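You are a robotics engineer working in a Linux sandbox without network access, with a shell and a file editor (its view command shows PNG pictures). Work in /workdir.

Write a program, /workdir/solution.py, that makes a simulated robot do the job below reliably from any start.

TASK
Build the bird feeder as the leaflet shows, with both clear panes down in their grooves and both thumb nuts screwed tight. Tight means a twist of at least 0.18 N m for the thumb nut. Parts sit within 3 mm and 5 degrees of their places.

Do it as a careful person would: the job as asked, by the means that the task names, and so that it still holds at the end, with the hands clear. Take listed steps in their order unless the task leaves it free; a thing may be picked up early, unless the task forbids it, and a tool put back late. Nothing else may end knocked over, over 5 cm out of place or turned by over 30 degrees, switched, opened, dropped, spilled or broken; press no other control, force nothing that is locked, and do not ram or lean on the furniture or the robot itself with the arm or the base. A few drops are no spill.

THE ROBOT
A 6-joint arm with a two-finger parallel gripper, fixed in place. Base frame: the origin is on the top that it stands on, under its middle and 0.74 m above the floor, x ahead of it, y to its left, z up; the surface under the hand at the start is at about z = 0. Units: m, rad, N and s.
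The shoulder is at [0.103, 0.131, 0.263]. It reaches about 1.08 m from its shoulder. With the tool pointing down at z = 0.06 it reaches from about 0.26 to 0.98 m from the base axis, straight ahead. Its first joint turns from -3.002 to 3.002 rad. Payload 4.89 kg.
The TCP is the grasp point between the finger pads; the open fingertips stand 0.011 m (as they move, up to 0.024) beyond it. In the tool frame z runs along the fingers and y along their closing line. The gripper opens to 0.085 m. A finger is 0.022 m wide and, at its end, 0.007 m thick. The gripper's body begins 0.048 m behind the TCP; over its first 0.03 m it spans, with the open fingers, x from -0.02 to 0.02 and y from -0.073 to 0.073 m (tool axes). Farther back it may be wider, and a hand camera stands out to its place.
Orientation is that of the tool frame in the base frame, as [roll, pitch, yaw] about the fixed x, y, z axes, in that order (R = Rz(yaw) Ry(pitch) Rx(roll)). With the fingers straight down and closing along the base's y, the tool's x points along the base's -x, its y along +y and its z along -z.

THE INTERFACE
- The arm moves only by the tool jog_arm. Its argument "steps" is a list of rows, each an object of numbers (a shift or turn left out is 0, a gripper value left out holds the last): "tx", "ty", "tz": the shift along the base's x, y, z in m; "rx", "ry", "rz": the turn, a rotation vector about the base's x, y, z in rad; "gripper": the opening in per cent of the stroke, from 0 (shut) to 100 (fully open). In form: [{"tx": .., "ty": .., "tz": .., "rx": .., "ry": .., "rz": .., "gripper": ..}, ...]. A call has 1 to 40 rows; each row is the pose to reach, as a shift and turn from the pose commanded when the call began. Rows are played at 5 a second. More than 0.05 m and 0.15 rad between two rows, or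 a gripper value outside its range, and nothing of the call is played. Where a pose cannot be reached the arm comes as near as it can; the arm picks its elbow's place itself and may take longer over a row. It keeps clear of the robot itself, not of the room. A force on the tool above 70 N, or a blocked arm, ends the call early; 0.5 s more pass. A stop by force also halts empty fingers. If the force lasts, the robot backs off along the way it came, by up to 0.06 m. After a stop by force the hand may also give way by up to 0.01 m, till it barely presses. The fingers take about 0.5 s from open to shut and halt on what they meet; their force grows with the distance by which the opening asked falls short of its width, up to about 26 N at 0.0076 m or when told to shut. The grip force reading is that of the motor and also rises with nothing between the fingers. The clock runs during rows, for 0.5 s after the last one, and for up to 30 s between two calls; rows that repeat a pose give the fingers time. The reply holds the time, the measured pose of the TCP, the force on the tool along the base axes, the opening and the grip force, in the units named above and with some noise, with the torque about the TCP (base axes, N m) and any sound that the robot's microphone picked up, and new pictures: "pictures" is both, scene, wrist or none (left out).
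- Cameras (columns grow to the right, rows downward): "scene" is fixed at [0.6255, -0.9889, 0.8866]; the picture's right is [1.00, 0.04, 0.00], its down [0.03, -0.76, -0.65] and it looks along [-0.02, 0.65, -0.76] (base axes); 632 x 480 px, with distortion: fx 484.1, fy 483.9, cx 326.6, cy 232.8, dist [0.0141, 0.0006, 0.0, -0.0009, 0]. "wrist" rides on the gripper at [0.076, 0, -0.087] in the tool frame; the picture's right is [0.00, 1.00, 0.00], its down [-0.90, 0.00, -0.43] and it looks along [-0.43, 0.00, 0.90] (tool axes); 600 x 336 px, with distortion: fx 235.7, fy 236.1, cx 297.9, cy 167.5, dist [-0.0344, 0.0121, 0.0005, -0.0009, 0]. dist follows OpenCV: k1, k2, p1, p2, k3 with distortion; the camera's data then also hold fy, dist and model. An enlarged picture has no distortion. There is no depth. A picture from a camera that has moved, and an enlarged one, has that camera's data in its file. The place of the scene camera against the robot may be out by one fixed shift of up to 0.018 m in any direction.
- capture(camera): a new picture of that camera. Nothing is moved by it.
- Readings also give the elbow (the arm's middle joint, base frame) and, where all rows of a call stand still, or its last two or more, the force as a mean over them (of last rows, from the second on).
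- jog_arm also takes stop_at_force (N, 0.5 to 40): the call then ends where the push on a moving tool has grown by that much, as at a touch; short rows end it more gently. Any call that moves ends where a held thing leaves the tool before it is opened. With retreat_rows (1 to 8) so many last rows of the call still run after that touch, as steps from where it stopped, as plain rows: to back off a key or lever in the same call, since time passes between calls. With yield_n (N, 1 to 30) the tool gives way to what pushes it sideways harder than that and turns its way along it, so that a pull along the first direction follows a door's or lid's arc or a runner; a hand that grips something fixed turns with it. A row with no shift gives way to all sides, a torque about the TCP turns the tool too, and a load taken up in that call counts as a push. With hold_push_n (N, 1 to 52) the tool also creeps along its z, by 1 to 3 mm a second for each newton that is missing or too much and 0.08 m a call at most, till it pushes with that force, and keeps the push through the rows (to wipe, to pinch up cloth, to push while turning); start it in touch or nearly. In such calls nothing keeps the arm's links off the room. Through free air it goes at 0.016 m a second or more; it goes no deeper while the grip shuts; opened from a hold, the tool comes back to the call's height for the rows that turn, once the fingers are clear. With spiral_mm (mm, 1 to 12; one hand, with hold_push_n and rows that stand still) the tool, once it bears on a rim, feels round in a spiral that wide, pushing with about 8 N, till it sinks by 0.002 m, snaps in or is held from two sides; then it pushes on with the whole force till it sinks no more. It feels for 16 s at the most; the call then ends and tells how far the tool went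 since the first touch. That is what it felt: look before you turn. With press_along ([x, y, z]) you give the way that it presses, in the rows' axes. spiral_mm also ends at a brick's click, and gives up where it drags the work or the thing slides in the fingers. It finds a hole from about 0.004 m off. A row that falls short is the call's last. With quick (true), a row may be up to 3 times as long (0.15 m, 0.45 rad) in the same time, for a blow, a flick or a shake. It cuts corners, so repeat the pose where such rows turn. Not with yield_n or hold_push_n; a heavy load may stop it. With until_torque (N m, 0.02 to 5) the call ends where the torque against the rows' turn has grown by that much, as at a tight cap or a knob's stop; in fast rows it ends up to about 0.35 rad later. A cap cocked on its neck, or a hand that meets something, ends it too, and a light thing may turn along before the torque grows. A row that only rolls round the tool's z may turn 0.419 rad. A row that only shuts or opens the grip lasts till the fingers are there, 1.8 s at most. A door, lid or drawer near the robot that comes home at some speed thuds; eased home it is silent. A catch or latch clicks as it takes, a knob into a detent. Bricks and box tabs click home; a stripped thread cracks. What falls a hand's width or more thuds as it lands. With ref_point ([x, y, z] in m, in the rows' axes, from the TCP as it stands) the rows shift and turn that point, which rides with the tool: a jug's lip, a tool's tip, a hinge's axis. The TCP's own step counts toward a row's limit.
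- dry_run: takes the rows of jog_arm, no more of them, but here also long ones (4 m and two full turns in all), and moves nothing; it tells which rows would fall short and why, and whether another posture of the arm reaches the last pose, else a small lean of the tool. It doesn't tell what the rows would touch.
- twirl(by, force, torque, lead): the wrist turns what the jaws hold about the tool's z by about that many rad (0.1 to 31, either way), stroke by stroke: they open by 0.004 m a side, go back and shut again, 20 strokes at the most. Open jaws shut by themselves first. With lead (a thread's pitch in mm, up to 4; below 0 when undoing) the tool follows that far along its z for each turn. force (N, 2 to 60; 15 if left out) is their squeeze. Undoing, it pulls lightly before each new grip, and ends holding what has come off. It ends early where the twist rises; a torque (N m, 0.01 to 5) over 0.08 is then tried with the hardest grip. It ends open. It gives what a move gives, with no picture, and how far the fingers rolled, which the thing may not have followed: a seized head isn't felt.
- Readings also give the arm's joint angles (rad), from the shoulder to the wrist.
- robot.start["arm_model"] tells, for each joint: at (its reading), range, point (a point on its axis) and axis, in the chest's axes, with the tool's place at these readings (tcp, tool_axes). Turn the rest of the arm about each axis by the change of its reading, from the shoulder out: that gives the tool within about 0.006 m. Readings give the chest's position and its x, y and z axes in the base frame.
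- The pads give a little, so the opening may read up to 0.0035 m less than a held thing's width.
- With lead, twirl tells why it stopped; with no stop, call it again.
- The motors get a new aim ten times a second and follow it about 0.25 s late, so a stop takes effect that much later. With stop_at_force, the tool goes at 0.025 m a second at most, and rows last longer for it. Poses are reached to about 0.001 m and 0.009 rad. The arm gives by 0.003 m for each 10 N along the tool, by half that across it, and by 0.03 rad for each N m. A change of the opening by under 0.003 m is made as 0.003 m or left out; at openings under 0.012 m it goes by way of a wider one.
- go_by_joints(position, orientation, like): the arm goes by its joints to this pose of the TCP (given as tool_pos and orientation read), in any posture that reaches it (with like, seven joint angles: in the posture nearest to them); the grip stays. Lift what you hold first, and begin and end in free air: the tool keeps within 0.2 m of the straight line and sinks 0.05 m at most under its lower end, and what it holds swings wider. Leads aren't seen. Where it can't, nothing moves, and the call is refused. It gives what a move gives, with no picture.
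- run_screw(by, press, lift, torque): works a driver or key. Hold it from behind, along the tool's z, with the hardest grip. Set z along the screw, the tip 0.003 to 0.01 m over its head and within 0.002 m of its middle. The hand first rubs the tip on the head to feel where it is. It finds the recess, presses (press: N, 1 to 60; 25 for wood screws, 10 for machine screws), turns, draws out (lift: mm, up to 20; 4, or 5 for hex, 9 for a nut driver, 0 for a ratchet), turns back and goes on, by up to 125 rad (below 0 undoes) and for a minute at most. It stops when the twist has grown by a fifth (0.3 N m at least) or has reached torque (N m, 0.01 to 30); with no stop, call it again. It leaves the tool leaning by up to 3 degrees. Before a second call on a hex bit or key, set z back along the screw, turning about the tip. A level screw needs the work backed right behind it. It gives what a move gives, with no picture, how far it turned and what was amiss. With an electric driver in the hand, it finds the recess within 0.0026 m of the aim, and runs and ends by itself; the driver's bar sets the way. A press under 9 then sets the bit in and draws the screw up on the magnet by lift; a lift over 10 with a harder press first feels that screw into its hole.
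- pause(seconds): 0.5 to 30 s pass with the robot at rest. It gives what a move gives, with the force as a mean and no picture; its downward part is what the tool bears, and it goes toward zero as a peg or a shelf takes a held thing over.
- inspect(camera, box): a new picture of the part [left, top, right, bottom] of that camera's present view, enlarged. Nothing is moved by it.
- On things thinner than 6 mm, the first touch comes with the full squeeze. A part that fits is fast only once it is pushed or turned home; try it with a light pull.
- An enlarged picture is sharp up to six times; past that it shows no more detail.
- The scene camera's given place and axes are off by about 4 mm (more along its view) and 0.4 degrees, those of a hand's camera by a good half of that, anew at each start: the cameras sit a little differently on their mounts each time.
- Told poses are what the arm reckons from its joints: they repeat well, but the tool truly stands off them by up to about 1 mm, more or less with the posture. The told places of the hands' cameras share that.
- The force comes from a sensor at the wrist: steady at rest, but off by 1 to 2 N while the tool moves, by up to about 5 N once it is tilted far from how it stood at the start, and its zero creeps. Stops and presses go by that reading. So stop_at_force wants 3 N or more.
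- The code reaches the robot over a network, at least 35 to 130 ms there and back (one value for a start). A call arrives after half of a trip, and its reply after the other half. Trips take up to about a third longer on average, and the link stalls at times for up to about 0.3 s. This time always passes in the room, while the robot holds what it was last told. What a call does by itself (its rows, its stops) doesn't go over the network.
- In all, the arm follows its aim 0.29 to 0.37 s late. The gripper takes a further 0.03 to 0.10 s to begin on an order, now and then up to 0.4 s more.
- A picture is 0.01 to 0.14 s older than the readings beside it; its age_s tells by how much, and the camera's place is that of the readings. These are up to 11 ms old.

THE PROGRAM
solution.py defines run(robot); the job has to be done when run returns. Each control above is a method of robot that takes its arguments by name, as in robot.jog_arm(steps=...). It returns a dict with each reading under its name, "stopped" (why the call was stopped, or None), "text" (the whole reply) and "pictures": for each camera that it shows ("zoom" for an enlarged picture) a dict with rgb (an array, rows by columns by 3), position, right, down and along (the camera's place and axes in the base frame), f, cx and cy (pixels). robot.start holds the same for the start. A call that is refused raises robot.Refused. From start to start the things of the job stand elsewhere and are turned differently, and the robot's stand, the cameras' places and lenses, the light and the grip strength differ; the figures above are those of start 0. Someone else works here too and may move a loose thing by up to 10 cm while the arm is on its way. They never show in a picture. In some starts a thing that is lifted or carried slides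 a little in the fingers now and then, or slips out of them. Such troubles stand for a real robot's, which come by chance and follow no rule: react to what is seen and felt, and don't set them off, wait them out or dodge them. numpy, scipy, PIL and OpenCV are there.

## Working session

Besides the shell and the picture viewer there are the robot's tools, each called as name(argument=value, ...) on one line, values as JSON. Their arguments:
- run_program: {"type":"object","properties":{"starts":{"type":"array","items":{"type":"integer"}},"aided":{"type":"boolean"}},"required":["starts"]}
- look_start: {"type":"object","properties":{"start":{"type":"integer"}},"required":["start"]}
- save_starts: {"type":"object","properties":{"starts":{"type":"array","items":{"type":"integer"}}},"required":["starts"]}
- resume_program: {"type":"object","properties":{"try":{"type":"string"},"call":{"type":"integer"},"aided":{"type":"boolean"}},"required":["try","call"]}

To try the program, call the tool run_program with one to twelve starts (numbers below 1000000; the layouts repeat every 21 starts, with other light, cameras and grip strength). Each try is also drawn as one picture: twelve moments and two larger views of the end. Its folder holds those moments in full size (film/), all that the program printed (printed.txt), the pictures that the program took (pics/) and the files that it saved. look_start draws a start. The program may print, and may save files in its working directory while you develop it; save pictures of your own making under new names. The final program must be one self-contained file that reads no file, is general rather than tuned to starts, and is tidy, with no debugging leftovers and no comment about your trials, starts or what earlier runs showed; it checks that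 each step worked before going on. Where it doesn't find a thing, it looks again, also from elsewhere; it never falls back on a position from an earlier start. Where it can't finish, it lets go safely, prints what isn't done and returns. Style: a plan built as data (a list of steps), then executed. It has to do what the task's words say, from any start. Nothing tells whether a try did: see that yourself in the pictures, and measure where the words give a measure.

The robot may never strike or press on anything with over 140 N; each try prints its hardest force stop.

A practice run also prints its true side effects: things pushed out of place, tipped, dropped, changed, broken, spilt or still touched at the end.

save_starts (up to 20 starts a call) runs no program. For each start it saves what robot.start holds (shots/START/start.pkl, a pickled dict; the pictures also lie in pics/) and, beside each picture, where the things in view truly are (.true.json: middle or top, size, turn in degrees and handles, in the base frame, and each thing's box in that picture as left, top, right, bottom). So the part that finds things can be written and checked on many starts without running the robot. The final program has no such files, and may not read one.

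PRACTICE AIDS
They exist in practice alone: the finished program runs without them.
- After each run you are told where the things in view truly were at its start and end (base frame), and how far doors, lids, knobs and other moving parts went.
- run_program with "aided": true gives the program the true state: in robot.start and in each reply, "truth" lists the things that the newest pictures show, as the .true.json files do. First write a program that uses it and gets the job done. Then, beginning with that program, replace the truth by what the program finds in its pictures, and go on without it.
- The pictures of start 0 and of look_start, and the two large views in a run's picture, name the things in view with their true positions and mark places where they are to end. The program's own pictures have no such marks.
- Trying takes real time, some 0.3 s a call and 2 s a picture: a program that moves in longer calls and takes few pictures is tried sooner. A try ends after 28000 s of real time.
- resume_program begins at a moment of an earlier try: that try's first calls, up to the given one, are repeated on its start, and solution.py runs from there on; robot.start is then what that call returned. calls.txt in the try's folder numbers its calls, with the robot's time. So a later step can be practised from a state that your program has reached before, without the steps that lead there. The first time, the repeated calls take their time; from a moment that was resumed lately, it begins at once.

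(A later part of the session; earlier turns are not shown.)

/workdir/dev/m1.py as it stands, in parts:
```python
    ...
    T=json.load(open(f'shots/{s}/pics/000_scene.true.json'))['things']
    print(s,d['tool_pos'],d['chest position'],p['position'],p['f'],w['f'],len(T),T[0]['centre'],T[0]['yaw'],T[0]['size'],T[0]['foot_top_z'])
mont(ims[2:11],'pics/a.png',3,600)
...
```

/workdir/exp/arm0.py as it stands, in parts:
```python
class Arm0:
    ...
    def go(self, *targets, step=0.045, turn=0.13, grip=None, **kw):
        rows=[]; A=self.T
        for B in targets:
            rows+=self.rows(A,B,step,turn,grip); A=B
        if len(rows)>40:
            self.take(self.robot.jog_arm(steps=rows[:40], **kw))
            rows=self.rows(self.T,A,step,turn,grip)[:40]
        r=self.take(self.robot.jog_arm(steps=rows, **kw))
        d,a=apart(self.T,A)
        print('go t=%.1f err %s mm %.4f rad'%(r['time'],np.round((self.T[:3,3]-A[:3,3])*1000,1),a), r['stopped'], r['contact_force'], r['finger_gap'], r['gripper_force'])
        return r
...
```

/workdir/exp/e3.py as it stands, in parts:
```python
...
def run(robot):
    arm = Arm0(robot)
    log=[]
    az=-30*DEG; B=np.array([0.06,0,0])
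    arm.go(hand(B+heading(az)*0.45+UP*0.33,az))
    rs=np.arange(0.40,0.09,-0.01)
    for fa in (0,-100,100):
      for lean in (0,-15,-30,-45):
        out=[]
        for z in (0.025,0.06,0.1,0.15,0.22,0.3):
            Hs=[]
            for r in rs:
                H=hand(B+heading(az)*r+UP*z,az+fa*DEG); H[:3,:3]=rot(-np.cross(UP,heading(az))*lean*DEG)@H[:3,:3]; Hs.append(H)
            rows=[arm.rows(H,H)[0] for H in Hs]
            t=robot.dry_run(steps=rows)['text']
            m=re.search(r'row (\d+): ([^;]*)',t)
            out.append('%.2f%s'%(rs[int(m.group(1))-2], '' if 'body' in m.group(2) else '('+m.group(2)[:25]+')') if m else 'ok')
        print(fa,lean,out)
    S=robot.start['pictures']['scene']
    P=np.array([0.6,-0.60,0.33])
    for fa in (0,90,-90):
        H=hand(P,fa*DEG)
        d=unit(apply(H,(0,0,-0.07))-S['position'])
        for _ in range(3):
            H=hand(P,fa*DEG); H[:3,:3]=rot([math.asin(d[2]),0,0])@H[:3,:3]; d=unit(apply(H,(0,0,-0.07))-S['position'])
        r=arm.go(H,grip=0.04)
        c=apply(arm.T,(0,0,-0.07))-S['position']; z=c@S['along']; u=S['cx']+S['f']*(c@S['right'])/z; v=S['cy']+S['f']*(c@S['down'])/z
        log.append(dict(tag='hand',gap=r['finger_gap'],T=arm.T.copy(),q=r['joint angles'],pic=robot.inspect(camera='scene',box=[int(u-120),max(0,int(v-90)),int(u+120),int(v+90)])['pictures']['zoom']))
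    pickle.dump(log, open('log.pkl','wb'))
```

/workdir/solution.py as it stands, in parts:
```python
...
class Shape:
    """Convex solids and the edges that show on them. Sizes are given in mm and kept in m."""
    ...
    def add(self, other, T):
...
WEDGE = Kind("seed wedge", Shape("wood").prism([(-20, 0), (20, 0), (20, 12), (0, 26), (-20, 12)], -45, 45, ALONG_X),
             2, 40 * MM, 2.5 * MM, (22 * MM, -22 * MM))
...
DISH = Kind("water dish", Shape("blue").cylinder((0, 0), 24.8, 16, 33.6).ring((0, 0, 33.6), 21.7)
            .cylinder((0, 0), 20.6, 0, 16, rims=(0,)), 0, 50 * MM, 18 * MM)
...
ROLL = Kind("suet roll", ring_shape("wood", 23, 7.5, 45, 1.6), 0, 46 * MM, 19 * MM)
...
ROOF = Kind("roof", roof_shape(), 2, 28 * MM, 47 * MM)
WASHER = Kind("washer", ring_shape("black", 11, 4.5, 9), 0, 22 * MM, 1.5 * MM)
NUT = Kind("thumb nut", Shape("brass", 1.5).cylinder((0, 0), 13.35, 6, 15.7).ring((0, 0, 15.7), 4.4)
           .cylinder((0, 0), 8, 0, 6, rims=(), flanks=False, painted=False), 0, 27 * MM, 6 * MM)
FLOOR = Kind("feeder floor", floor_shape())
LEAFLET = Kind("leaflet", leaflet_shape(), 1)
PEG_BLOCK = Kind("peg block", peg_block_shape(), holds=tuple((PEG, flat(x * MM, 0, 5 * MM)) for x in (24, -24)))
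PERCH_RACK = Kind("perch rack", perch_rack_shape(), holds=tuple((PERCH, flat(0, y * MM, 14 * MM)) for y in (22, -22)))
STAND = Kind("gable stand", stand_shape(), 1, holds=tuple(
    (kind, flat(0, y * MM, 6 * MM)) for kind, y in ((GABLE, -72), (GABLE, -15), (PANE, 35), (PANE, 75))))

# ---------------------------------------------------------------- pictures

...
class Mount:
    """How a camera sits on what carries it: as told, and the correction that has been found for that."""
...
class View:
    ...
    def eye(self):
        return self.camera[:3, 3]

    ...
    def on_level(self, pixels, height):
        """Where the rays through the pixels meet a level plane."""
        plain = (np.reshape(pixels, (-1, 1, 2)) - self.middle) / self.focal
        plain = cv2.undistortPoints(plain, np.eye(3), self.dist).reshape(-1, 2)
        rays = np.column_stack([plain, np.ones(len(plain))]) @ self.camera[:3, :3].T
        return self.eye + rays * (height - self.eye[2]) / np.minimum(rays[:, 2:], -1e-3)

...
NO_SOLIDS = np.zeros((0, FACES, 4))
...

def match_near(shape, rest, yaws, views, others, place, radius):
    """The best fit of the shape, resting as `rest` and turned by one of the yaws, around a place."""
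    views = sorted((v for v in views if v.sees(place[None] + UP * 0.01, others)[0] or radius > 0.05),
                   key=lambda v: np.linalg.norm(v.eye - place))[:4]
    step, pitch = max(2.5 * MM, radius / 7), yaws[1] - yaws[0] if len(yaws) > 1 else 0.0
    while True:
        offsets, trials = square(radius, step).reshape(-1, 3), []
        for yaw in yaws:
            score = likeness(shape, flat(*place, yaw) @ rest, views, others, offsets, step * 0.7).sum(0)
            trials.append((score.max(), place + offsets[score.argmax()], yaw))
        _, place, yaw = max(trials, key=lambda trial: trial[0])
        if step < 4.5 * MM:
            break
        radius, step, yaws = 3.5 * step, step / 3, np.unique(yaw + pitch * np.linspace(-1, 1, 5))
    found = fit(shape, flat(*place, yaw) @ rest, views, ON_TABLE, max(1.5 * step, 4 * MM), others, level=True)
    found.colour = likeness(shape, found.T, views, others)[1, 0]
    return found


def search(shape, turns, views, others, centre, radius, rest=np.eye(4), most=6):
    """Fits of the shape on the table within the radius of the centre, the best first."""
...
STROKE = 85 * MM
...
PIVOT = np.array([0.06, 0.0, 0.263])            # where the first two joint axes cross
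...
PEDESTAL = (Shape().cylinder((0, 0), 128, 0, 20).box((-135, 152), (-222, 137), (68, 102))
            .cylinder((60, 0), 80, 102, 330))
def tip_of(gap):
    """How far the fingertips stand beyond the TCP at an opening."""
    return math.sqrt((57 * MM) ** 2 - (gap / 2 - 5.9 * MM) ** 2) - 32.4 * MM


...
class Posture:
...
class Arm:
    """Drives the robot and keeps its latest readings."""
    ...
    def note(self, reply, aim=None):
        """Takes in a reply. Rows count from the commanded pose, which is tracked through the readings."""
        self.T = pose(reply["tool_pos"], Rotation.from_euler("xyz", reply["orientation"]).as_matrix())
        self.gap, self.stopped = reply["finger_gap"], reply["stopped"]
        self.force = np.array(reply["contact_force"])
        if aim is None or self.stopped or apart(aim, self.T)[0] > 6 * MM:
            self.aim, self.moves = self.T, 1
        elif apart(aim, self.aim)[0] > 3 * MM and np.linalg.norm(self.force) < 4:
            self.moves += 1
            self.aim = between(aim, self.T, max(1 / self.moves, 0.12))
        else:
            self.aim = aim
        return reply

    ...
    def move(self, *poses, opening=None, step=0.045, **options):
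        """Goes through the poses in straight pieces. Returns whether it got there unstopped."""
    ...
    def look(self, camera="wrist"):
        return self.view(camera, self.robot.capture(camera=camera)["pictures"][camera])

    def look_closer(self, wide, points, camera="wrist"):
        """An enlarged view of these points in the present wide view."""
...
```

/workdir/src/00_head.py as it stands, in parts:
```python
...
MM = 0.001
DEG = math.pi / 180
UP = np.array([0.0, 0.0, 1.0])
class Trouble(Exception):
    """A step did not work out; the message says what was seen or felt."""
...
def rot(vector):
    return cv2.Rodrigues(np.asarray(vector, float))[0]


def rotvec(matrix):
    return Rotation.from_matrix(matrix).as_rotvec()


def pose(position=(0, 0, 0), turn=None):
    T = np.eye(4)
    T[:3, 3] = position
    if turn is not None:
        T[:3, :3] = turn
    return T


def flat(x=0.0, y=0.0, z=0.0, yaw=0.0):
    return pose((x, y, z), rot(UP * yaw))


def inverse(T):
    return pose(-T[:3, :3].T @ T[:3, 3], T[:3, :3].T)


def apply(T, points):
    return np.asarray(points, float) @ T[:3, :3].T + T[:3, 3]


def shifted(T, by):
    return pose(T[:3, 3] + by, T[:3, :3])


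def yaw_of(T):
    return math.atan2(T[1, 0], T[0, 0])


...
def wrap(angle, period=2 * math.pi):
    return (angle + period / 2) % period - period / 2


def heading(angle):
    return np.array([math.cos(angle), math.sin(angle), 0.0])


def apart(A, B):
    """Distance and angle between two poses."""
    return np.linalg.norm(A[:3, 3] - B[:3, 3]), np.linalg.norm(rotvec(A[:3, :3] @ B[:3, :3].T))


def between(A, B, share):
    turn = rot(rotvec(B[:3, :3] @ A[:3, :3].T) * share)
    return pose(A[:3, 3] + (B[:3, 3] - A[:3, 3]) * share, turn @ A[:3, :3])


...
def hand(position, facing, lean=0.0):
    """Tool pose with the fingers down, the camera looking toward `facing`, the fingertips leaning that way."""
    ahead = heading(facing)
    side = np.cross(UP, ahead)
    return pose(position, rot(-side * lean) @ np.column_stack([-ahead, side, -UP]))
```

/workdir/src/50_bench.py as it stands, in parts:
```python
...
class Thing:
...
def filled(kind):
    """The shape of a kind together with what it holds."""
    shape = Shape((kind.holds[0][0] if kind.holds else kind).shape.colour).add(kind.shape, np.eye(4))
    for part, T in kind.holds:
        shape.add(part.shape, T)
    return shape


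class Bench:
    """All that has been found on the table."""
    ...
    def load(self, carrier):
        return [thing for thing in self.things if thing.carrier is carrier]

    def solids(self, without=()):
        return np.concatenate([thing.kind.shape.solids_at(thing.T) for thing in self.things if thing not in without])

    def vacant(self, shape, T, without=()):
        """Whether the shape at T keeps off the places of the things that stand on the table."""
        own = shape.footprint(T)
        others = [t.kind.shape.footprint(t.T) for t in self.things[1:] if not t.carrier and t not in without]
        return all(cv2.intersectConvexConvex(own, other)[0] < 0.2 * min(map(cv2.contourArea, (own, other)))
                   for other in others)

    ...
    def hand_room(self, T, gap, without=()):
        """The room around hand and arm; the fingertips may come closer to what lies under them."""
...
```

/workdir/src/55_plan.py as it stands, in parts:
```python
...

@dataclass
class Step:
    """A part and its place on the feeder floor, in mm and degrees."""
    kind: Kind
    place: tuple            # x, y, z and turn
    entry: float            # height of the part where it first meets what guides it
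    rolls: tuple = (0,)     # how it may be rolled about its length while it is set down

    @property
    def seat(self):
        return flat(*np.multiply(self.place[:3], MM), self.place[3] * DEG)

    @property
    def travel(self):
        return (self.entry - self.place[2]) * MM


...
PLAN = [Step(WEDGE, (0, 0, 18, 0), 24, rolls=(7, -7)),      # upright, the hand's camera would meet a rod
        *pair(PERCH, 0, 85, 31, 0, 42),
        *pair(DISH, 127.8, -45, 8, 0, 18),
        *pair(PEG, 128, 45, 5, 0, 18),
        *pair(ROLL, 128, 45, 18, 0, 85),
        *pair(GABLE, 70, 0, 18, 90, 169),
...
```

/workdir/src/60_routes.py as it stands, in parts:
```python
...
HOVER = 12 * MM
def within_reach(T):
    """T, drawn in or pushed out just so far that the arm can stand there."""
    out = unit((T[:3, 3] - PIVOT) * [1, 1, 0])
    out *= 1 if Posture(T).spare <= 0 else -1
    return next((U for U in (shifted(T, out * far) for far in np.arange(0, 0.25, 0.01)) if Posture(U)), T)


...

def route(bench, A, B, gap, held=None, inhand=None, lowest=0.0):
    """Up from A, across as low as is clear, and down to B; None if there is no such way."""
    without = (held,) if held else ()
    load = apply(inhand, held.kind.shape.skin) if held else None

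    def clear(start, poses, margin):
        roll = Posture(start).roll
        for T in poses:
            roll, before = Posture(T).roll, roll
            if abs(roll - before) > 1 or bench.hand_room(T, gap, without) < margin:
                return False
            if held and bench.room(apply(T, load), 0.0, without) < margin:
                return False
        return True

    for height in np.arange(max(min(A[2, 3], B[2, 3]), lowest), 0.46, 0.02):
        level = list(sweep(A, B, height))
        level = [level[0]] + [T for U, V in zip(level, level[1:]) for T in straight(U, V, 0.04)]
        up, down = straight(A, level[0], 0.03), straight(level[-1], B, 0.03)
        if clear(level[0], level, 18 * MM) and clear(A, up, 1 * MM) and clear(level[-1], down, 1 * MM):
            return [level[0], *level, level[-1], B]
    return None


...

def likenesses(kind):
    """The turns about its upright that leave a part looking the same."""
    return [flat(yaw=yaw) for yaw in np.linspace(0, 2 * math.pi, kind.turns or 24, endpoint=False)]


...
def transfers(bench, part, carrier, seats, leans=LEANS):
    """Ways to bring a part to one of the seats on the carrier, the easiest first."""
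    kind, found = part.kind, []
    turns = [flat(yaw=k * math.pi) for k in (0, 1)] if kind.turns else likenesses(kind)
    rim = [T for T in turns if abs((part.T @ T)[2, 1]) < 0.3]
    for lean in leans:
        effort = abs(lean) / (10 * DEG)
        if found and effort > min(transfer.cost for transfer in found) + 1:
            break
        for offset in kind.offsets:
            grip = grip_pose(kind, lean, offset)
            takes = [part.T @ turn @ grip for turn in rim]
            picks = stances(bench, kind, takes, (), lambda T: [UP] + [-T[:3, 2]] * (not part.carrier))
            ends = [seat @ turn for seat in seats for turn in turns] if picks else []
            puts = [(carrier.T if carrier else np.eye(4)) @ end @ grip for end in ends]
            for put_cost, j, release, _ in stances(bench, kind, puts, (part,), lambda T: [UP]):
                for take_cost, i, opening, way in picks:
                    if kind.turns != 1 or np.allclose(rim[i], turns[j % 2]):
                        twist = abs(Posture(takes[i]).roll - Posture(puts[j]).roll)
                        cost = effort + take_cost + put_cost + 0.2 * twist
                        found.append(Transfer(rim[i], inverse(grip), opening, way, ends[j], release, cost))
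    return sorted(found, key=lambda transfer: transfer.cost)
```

View /workdir/pics/m1.png

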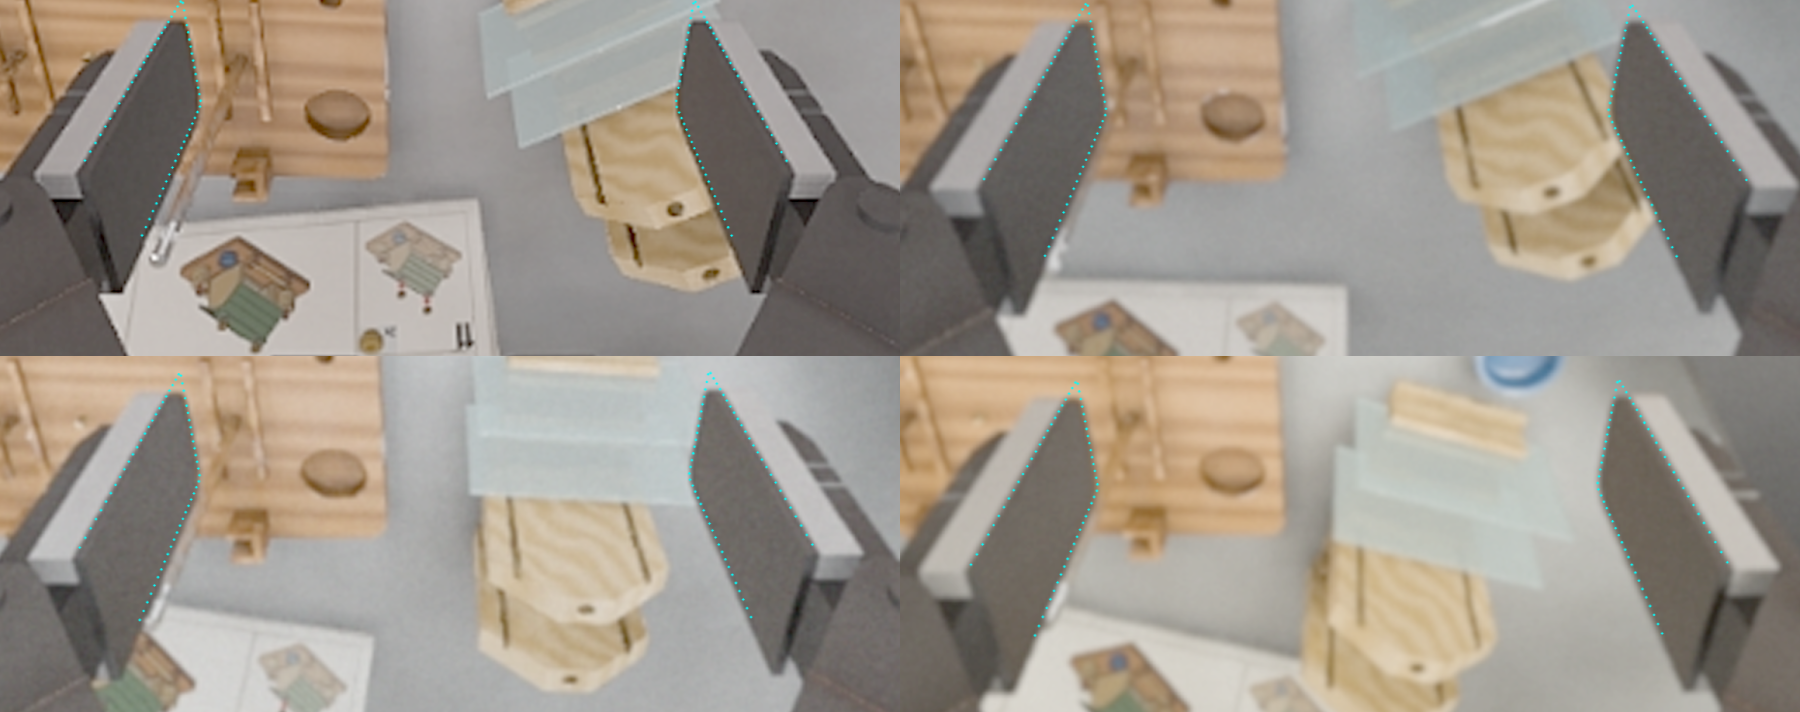

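```bash
cd /workdir; cat > src/70_survey.py <<'E'


# ---------------------------------------------------------------- getting to know the table

KIT = ((ROOF, 1), (STAND, 1), (PEG_BLOCK, 1), (PERCH_RACK, 1), (DISH, 2), (ROLL, 2), (WEDGE, 1), (NUT, 2), (WASHER, 2))
# Where the hand looks from, in the feeder floor's frame: x, y, the way it faces, and whether the floor is enlarged.
LOOKOUTS = ((0, -0.09, 90, True), (-0.2, -0.2, 90, False), (0.22, -0.2, 90, False), (-0.07, 0, 0, True),
            (0.2, 0.03, -90, False), (0, 0.06, -90, True), (-0.24, 0, -90, False))
MORE_LOOKOUTS = ((0.3, -0.15, 0), (0.3, 0.1, -30), (0, -0.22, -45), (-0.25, -0.15, -135), (-0.25, 0.12, 135))
HIGH = 0.3
LYING_FLAT = np.array([10 * MM, 10 * MM, 0.1 * MM, 0.02 * DEG, 0.02 * DEG, 3 * DEG])
AS_SEEN = np.array([3 * MM, 3 * MM, 0.5 * MM, 0.1 * DEG, 0.1 * DEG, 2 * DEG])


def levelled(T):
    return flat(T[0, 3], T[1, 3], 0, yaw_of(T))


def sure(found):
    return found.match > 0.42 and found.score > 1.15


class Scout:
    """Gets the hand about, and keeps the bench true to what the cameras show."""

    def __init__(self, robot):
        self.arm, self.bench = Arm(robot), Bench()

    @property
    def floor(self):
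        return self.bench.all(FLOOR)[0]

    @property
    def held(self):
        return next(iter(self.bench.load(self.arm)), None)

    def go(self, *poses, **how):
        if not self.arm.move(*poses, **how):
            raise Trouble(f"the arm stopped: {self.arm.stopped}")

    def travel(self, goal, opening=None, lowest=0.21):
        gap = max(self.arm.gap, opening or 0)
        path = route(self.bench, self.arm.aim, goal, gap, self.held, 0.0 if self.held else lowest)
        if not path:
            raise Trouble("no clear way for the arm")
        self.go(*path, opening=opening)

    def look_from(self, position, facing, lowest=0.21):
        """A wrist view from about that place, or None if the hand can't get there."""
        for turn in (0, 20, -20, 45, -45):
            T = within_reach(hand(position, facing + turn * DEG))
            if self.bench.hand_room(T, STROKE) > 20 * MM:
                self.travel(T, None if self.held else STROKE, lowest)
                return self.arm.look()
        return None

    def find_floor(self):
        """The feeder floor's rough pose, its x pointing away from the robot."""
        here = Posture(self.arm.T).swing
        for swing in (None, 0.7, -0.5, 0, 1.4, -1.2):
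            if swing is not None:
                self.look_from(PIVOT * [1, 1, 0] + heading(here + swing) * 0.5 + UP * HIGH, here + swing + 0.3, HIGH)
            for camera in ("scene", "wrist"):
                view = self.arm.look(camera)
                fits = search(FLOOR.shape, 2, [view], PEDESTAL.shape.solids, view.on_level(view.size / 2, 0)[0], 0.6)
                if fits and fits[0].match > 0.55 and fits[0].colour > 0.8:
                    T = fits[0].T
                    return T if T[:3, 0] @ (T[:3, 3] - PIVOT) > 0 else T @ flat(yaw=math.pi)
        raise Trouble("the feeder floor is nowhere to be seen")

    def look_round(self, F):
        """Looks over the table and fits the wrist camera's seat on the feeder floor. None if that didn't fit."""
        views, close = [], []
        for x, y, facing, enlarge in LOOKOUTS:
            view = self.look_from(apply(F, (x, y, HIGH)), yaw_of(F) + facing * DEG, HIGH)
            if view and enlarge:
                if not close:
                    fits = search(FLOOR.shape, 2, [view], NO_SOLIDS, F[:3, 3], 0.15)
                    F = aligned(fits[0].T, F, 2) if fits else F
                close.append(self.arm.look_closer(view, apply(F, FLOOR.shape.skin)))
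            views += [view] if view else []
        for reach in (8 * MM, 2 * MM):
            F = levelled(fit(FLOOR.shape, F, views + close, LYING_FLAT, reach, mount=self.arm.mounts["wrist"]).T)
        if len(close) < 2 or min(fit(FLOOR.shape, F, [view], AS_SEEN / 10, 1 * MM).match for view in close) < 0.65:
            self.arm.mounts["wrist"].twist = np.zeros(6)
            return None
        self.bench.add(FLOOR, F)
        return views

    def find_leaflet(self, views):
        F, best = self.floor.T, None
        for side, x in ((side, x) for side in (0, math.pi) for x in (0, 0.16, -0.16)):
            found = match_near(LEAFLET.shape, np.eye(4), yaw_of(F) + side + np.arange(-30, 31, 5) * DEG, views,
                               self.bench.solids(), apply(F @ flat(yaw=side), (x, 0.19, 0)), 0.11)
            if self.bench.vacant(LEAFLET.shape, found.T) and (not best or found.match > best.match):
                best = found
            if best and best.match > 0.52:
                break
        if best and best.match > 0.45:
            self.bench.add(LEAFLET, best.T)

    def take_stock(self, views):
        """Adds what the views show of the kit, and returns the names of what is still missing."""
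        if not self.bench.all(LEAFLET):
            self.find_leaflet(views)
        for kind, count in KIT:
            if len(self.bench.all(kind)) < count:
                shape = filled(kind)
                for found in search(shape, kind.turns, views, self.bench.solids(), self.floor.place, 0.68,
                                    most=3 + 3 * count):
                    if sure(found) and len(self.bench.all(kind)) < count and self.bench.vacant(shape, found.T):
                        self.bench.add(kind, found.T)
        return [kind.name for kind, count in ((LEAFLET, 1), *KIT) if len(self.bench.all(kind)) < count]

    def survey(self):
        self.go(within_reach(shifted(self.arm.aim, UP * max(HIGH - self.arm.aim[2, 3], 0))))
        views = next(filter(None, (self.look_round(self.find_floor()) for _ in range(3))), None)
        if not views:
            raise Trouble("the views of the feeder floor don't agree")
        missing, F = self.take_stock(views), self.floor.T
        if missing:
            views += filter(None, [self.look_from(apply(F, (x, y, HIGH)), yaw_of(F) + facing * DEG, HIGH)
                                   for x, y, facing in MORE_LOOKOUTS])
            missing = self.take_stock(views)
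        if missing:
            print("Not seen so far:", ", ".join(missing))

    def group(self, thing):
        """A thing on the table together with what it carries, and their joint shape."""
        things = [thing] + self.bench.load(thing)
        shape = Shape(thing.kind.shape.colour if len(things) == 1 else filled(thing.kind).colour)
        for member in things:
            shape.add(member.kind.shape, inverse(thing.T) @ member.T)
        if shape.colour not in shape.paint:
            shape.colour = thing.kind.shape.colour
        return things, shape

    def find_again(self, thing):
        """Searches from above for a thing that is no longer where it was."""
        things, shape = self.group(thing)
        place, facing, views = thing.place.copy(), Posture(self.arm.T).swing, []
        for turn, radius in ((0, 0.14), (80, 0.14), (-80, 0.3), (150, 0.7)):
            way = facing + turn * DEG
            views += filter(None, [self.look_from(place * [1, 1, 0] - heading(way) * 0.05 + UP * 0.26, way)])
            for found in search(shape, thing.kind.turns, views, self.bench.solids(things), place, radius):
                if sure(found) and self.bench.vacant(shape, found.T, things):
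                    thing.put(aligned(found.T, thing.T, thing.kind.turns))
                    return
        raise Trouble(f"the {thing.kind.name} is nowhere to be seen")

    def sight(self, part):
        """Refits a part, and its holder, in a new view. False if it is not where it was."""
        wide = self.arm.look()
        views = [wide, self.arm.look_closer(wide, apply(part.T, part.kind.shape.skin))]
        base = part.carrier or part
        things, shape = self.group(base)
        others = self.bench.solids(things)
        found = match_near(shape, np.eye(4), [yaw_of(base.T)], views[:1], others, base.place * [1, 1, 0], 12 * MM)
        if not sure(found):
            return False
        base.put(found.T)
        freedom = np.array([4 * MM, 1 * MM, 0.3 * MM, 1.5 * DEG, 0.3 * DEG, 1 * DEG]) if part.carrier else AS_SEEN
        found = fit(part.kind.shape, part.T, views, freedom, 4 * MM, self.bench.solids([part]))
        part.put(found.T, part.carrier)
        return found.match > 0.35
E
python3 - <<'E'
p='/workdir/src/00_head.py'; s=open(p).read()
s=s.replace('''def between(A, B''','''def aligned(T, like, turns):
    """Of the poses in which a thing with that many like sides looks as at T, the one turned nearest to `like`."""
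    off = yaw_of(inverse(T) @ like)
    return T @ flat(yaw=off - wrap(off, 2 * math.pi / turns) if turns else off)


def between(A, B''')
open(p,'w').write(s)
p='/workdir/src/60_routes.py'; s=open(p).read()
s=s.replace("def route(bench, A, B, gap, held=None, inhand=None, lowest=0.0):","def route(bench, A, B, gap, held, lowest):")
s=s.replace("load = apply(inhand, held.kind.shape.skin)","load = apply(held.local, held.kind.shape.skin)")
a=s.index('def likenesses'); b=s.index('@dataclass\nclass Transfer')
s=s[:a]+s[b:]
s=s.replace("turns = [flat(yaw=k * math.pi) for k in (0, 1)] if kind.turns else likenesses(kind)","turns = [flat(yaw=yaw) for yaw in np.linspace(0, 2 * math.pi, 2 if kind.turns else 24, endpoint=False)]")
open(p,'w').write(s)
p='/workdir/src/55_plan.py'; s=open(p).read()
s=s.replace('''    @property
    def travel(self):''','''    @property
    def settings(self):
        """The poses in which the part may be let go of."""
        return [self.seat @ pose(UP * (4 * MM + self.kind.width / 2 * abs(math.sin(roll * DEG))), rot((roll * DEG, 0, 0)))
                @ pose(UP * -4 * MM) for roll in self.rolls]

    @property
    def travel(self):''')
open(p,'w').write(s)
E
cat > src/80_build.py <<'E'


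# ---------------------------------------------------------------- building

IN_HAND = np.array([2 * MM, 0.5 * MM, 1.5 * MM, 0.5 * DEG, 2 * DEG, 0.5 * DEG])
SEATED = np.array([2 * MM, 2 * MM, 2 * MM, 2 * DEG, 2 * DEG, 2 * DEG])
FEELS = [(0, 0), (0, 0), (1, 0), (-1, 0), (0, 1), (0, -1), (1.3, 1.3), (-1.3, -1.3), (1.3, -1.3), (-1.3, 1.3)]


class Builder(Scout):
    """Takes the parts and puts them in their places."""

    def top(self, things):
        return max(apply(thing.T, thing.kind.shape.skin)[:, 2].max() for thing in things)

    def over(self, part, transfer):
        """The tool on its way in to a part, with the fingertips above it and above what stands with it."""
        take = transfer.take(part)
        near = self.group(part.carrier)[0] if part.carrier not in (None, self.floor) else [part]
        rise = self.top(near) + 15 * MM - (part.place[2] + part.kind.tips)
        return shifted(take, transfer.way * rise / transfer.way[2])

    def approach(self, part, choose):
        """Brings the open hand over a part, wherever that now is, and returns how it is to be taken."""
        for _ in range(6):
            transfer, before = choose(part), part.T
            self.travel(self.over(part, transfer), transfer.opening)
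            if not self.sight(part):
                self.find_again(part.carrier or part)
            elif apart(before, part.T)[0] < 4 * MM:
                return transfer
        raise Trouble(f"the {part.kind.name} doesn't stay in sight")

    def pick(self, part, transfer):
        arm, kind, take, over = self.arm, part.kind, transfer.take(part), self.over(part, transfer)
        self.go(over)
        if not arm.move(take, step=5 * MM, stop_at_force=6):
            self.go(over)
            raise Trouble(f"the fingers met something on their way to the {kind.name}")
        arm.grip(0.0)
        if not -4.5 * MM < arm.gap - kind.width < 2 * MM:
            gap = arm.gap
            arm.grip(transfer.opening)
            self.go(over)
            raise Trouble(f"the fingers shut to {gap / MM:.0f} mm instead of on the {kind.name}")
        depth = self.top([part.carrier]) - part.place[2] if part.carrier else 0.0
        T = part.T @ transfer.turn if kind.turns != 1 else part.T
        local = inverse(arm.T) @ T
        part.put(arm.T @ shifted(local, (0, -local[1, 3], 0)), arm)
        lifted = shifted(arm.aim, UP * (depth + 5 * MM))
        self.go(lifted, shifted(lifted, transfer.way * 25 * MM), step=15 * MM)

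    def measure(self, step):
        """Fits the feeder floor and the held part in the same views; returns the floor's pose as seen from here."""
        part, arm, floor = self.held, self.arm, self.floor
        wide = arm.look()
        target = apply(floor.T @ shifted(step.seat, UP * step.travel), part.kind.shape.skin * [1, 1, 0])
        views = [wide, arm.look_closer(wide, np.vstack([target, apply(part.T, part.kind.shape.skin)]))]
        seen = fit(FLOOR.shape, floor.T, views, AS_SEEN, 4 * MM, self.bench.solids([floor]))
        grip = pose((0, 0, tip_of(part.kind.width) - 6 * MM))
        shape = Shape().add(part.kind.shape, inverse(grip) @ part.local)
        found = fit(shape, arm.T @ grip, views, IN_HAND, 4 * MM, self.bench.solids([part]))
        part.put(found.T @ inverse(grip) @ part.local, arm)
        floor.put(levelled(seen.T))
        return seen.T

    def insert(self, step, transfer):
        part, arm = self.held, self.arm
        for nudge in FEELS:
            F = self.measure(step)
            seat = F @ transfer.seat
            seat = aligned(seat, part.T, 0) if not part.kind.turns else seat if part.kind.turns == 2 else F @ step.seat
            goal = shifted(seat @ inverse(part.local), F[:3, :2] @ nudge * 0.8 * MM)
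            self.go(shifted(goal, UP * (step.travel + 3 * MM)))
            arm.move(shifted(goal, -UP * (6 if arm.learning else 1.5) * MM), step=2.5 * MM if step.travel < 0.03 else 5 * MM, stop_at_force=8)
            short = arm.T[2, 3] - goal[2, 3]
            if short < 3 * MM or part.kind is NUT:
                return
            self.go(shifted(goal, UP * (step.travel + HOVER)), step=10 * MM)
        raise Trouble(f"the {part.kind.name} doesn't go into its place")

    def let_go(self, opening, carrier):
        part, arm = self.held, self.arm
        part.put(part.T, carrier)
        arm.grip(opening)
        self.go(shifted(arm.aim, UP * (self.top([part]) + 20 * MM - part.place[2] - part.kind.tips)), step=15 * MM)

    def check(self, part, step):
        """Fits a part that has been let go of, and tells how far it is off its place."""
        wide, floor = self.arm.look(), self.floor
        views = [wide, self.arm.look_closer(wide, apply(part.T, part.kind.shape.skin))]
        part.put(aligned(floor.T @ step.seat, part.T, part.kind.turns), floor)
        seen = fit(FLOOR.shape, floor.T, views, AS_SEEN, 4 * MM, self.bench.solids([floor]))
        floor.put(levelled(seen.T))
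        found = fit(part.kind.shape, seen.T @ part.local, views, SEATED, 4 * MM, self.bench.solids([part]))
        part.local = inverse(seen.T) @ found.T
        return found.match, *apart(part.local, aligned(step.seat, part.local, part.kind.turns))

    def screw(self):
        for _ in range(6):
            reply = self.arm.note(self.arm.robot.twirl(by=25.0, force=30, torque=0.25, lead=1.25))
            if reply["stopped"] or "rose" in reply["text"]:
                break

    def do(self, step):
        def choose(part):
            options = transfers(self.bench, part, self.floor, step.settings)
            if not options:
                raise Trouble(f"no grip reaches the {part.kind.name}")
            return options[0]

        loose = [part for part in self.bench.all(step.kind) if part.carrier is not self.floor]
        part = min(loose, key=lambda part: np.linalg.norm(part.place - self.floor.place))
        transfer = self.approach(part, choose)
        self.pick(part, transfer)
        self.travel(shifted(self.floor.T @ transfer.seat @ inverse(transfer.inhand), UP * (step.travel + HOVER)))
        self.insert(step, transfer)
        if step.kind is NUT:
            self.screw()
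        self.let_go(transfer.release, self.floor)
        self.check(part, step)
E
cat > exp/dev_tail.py <<'E'


# ======================================================================== development only
import pickle, time, sys, traceback, base64
np.set_printoptions(precision=1, suppress=True, linewidth=200)
LOG, TRACE, CALLS, STATES = [], open('trace.txt', 'w'), [0], {}
KINDS = {k.name: k for k in list(globals().values()) if isinstance(k, Kind)}
def say(*a):
    print(*a, file=TRACE); TRACE.flush()
def brief(T):
    return '%s %s' % (T[:3, 3] * 1000, np.round(rotvec(T[:3, :3]) / DEG, 2).tolist())
class Rec:
    def __init__(self, robot): self.robot, self.start, self.arm, self.b, self.tag = robot, robot.start, None, None, ''
    def __getattr__(self, name):
        def call(**kw):
            CALLS[0] += 1
            r = getattr(self.robot, name)(**kw)
            for c, p in (r.get('pictures') or {}).items():
                p = dict(p); rgb = p.pop('rgb'); p['png'] = cv2.imencode('.webp', np.ascontiguousarray(rgb), [cv2.IMWRITE_WEBP_QUALITY, 97])[1]
                LOG.append(dict(tag=self.tag, call=CALLS[0], cam=kw.get('camera'), zoom=c == 'zoom', pic=p, T=self.b.arm.T, gap=self.b.arm.gap, truth=r.get('truth'), world=world(self.b), twist=self.b.arm.mounts['wrist'].twist))
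                say('   #%d pic %d %s' % (CALLS[0], len(LOG) - 1, c))
            if 'tool_pos' in r:
                opts = {k: v for k, v in kw.items() if k != 'steps'}
                last = kw['steps'][-1] if 'steps' in kw else {}
                say('   #%d %s n=%d %s d=%s -> t=%.0f at %s F=%s tq=%s gap=%.1f g=%.0f %s %s' % (CALLS[0], name, len(kw.get('steps', [])), opts or '', np.array([last.get(k, 0) for k in ('tx', 'ty', 'tz')]) * 1000, r['time'], np.array(r['tool_pos']) * 1000, np.array(r['contact_force']), np.round(r['wrist_torque'], 2).tolist(), r['finger_gap'] * 1000, r['gripper_force'], r['stopped'] or '',
                    ' | '.join(x for x in r['text'].split('\n') if x.split(':')[0] not in ('time', 'tool_pos', 'orientation', 'contact_force', 'wrist_torque', 'finger_gap', 'gripper_force', 'joint angles', 'elbow', 'chest position', 'chest axes'))[:400]))
            return r
        return call
def world(b):
    th = b.bench.things
    return [(t.kind.name, t.local.copy(), -2 if t.carrier is b.arm else th.index(t.carrier) if t.carrier else -1) for t in th]
def restore(b, state):
    b.bench.things = [Thing(KINDS[n], T) for n, T, c in state['world']]
    b.bench.pedestal = b.bench.things[0]
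    for t, (n, T, c) in zip(b.bench.things, state['world']):
        t.carrier = b.arm if c == -2 else None if c == -1 else b.bench.things[c]
    for k, (told, twist) in state['mounts'].items():
        b.arm.mounts[k] = Mount(told); b.arm.mounts[k].twist = twist
    b.arm.aim, b.arm.moves = state['aim'], 8
def traced(cls, name):
    f = getattr(cls, name)
    def g(self, *a, **k):
        say(' > %s %s' % (name, ' '.join(getattr(getattr(x, 'kind', None), 'name', '') for x in a)))
        old, self.arm.robot.tag = self.arm.robot.tag, name
        try:
            r = f(self, *a, **k)
        except Trouble as e:
            say(' ! %s: %s' % (name, e)); raise
        finally:
            self.arm.robot.tag = old
        if name == 'check': say(' < check', r, brief(a[0].local))
        if name == 'approach': say(' < approach cost %.1f inhand %s open %.0f' % (r.cost, brief(r.inhand), r.opening * 1000))
        return r
    setattr(cls, name, g)
for _n in TRACED:
    traced(Builder, _n)
_fit = fit
def fit(shape, T, views, freedom, reach=4 * MM, others=(), mount=None, level=False):
    r = _fit(shape, T, views, freedom, reach, others, mount, level)
    who = sys._getframe(1).f_code.co_name
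    if who not in ('match_near', 'fit'):
        say('   fit[%s] %s m=%.2f n=%d moved %s' % (who, 'floor' if shape is FLOOR.shape else '', r.match, r.count, brief(inverse(T) @ r.T)))
    return r
_sure = sure
def sure(f):
    if sys._getframe(1).f_code.co_name != 'take_stock': say('   sure? %.2f+%.2f at %s' % (f.match, f.colour, f.T[:3, 3] * 1000))
    return _sure(f)
Arm.learning = LEARNING
def run(robot):
    rec = Rec(robot)
    if RESUME:
        state = pickle.loads(base64.b64decode(RESUME)); CALLS[0] = state['call']
        rec.start = dict(rec.start if 'tool_pos' in rec.start else state['last'], pictures=state['pics'])
    rec.b = b = Builder(rec)
    pics = {c: {k: v for k, v in p.items() if k != 'rgb'} for c, p in rec.start['pictures'].items()}
    try:
        if RESUME: restore(b, state)
        else: b.survey()
        for i, step in list(enumerate(PLAN))[state['step'] if RESUME else 0:UPTO]:
            say('STEP', i, step.kind.name, 'call', CALLS[0])
            last = dict(tool_pos=b.arm.T[:3, 3], orientation=Rotation.from_matrix(b.arm.T[:3, :3]).as_euler('xyz'), finger_gap=b.arm.gap, stopped=None, contact_force=b.arm.force)
            STATES[i] = dict(step=i, call=CALLS[0], world=world(b), aim=b.arm.aim, last=last, pics=pics, mounts={k: (m.told, m.twist) for k, m in b.arm.mounts.items()})
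            b.do(step)
    except Exception as e:
        traceback.print_exc(file=TRACE); print('FAILED', repr(e))
    finally:
        TRACE.flush()
        pickle.dump(dict(log=LOG, states=STATES, world=world(b), mounts={k: (m.told, m.twist) for k, m in b.arm.mounts.items()}), open('log.pkl', 'wb'))
E
cat > dev/mk.py <<'E'
"""mk.py [upto=N] [learn=1] [resume=runs/X:step] -> builds a development solution.py"""
import sys, glob, pickle, base64
o=dict(a.split('=') for a in sys.argv[1:]); res=''
if 'resume' in o:
    d,i=o['resume'].split(':'); st=pickle.load(open(d+'/log.pkl','rb'))['states'][int(i)]
    res=base64.b64encode(pickle.dumps(st)).decode(); print('resume at call',st['call'])
src=''.join(open(f).read() for f in sorted(glob.glob('/workdir/src/*.py')))
import re
tr=[n for n in ('survey','look_round','take_stock','find_again','approach','sight','pick','measure','insert','let_go','check','screw','recover','restage','press','set_down','tighten','find_fallen','feel_in','attempt') if re.search(r'def %s\(self'%n,src)]
open('/workdir/solution.py','w').write(src+f"\nUPTO={o.get('upto',99)}\nLEARNING={o.get('learn',0)}\nRESUME={res!r}\nTRACED={tr}\n"+open('/workdir/exp/dev_tail.py').read())
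E
python3 dev/mk.py learn=1 upto=9; cd /tmp && python3 -c "import sys; sys.path.insert(0,'/workdir'); import solution"
```

```text
(no output)
```

run_program(starts=[0], aided=true)

```text
start 0: the program ran to its end; ended at 303 s after 188 calls; force stops 0; side effects: none; picture: runs/011_start0/film.png
truly, at the start (base frame, m): feeder floor middle [0.557, -0.267, 0.085], turned -54.0 degrees; gable middle [0.384, 0.002, 0.061], turned -115.0 degrees; hopper pane middle [0.347, -0.079, 0.044], turned -25.0 degrees; perch middle [0.462, -0.499, 0.02], turned -38.0 degrees; suet peg middle [0.632, -0.506, 0.045], turned -65.0 degrees; suet roll middle [0.598, -0.653, 0.023], turned 9.0 degrees; water dish middle [0.291, -0.147, 0.017], turned -50.0 degrees; sealing washer middle [0.356, -0.333, 0.005], turned 8.0 degrees; gable middle [0.408, 0.053, 0.061], turned -115.0 degrees; hopper pane middle [0.364, -0.043, 0.044], turned -25.0 degrees; perch middle [0.49, -0.465, 0.02], turned -38.0 degrees; suet peg middle [0.676, -0.485, 0.045], turned -65.0 degrees; suet roll middle [0.664, -0.606, 0.023], turned 123.0 degrees; water dish middle [0.198, -0.281, 0.017], turned 56.0 degrees; sealing washer middle [0.48, -0.596, 0.005], turned -84.0 degrees; seed wedge middle [0.281, -0.256, 0.013], turned -50.0 degrees
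truly, at the end (base frame, m): feeder floor middle [0.557, -0.267, 0.085], turned -54.0 degrees; gable middle [0.384, 0.002, 0.061], turned -115.0 degrees; hopper pane middle [0.347, -0.079, 0.044], turned -25.0 degrees; perch middle [0.49, -0.318, 0.036], turned -54.0 degrees; suet peg middle [0.445, -0.191, 0.046], turned -54.0 degrees; suet roll middle [0.444, -0.191, 0.041], turned 30.0 degrees; water dish middle [0.597, -0.397, 0.023], turned -43.0 degrees; sealing washer middle [0.356, -0.333, 0.005], turned 8.0 degrees; gable middle [0.408, 0.053, 0.061], turned -115.0 degrees; hopper pane middle [0.364, -0.043, 0.044], turned -25.0 degrees; perch middle [0.626, -0.217, 0.036], turned -53.0 degrees; suet peg middle [0.669, -0.343, 0.046], turned -53.0 degrees; suet roll middle [0.669, -0.342, 0.041], turned 129.0 degrees; water dish middle [0.517, -0.136, 0.023], turned 106.0 degrees; sealing washer middle [0.48, -0.596, 0.005], turned -84.0 degrees; seed wedge middle [0.557, -0.268, 0.031], turned -53.0 degrees
```

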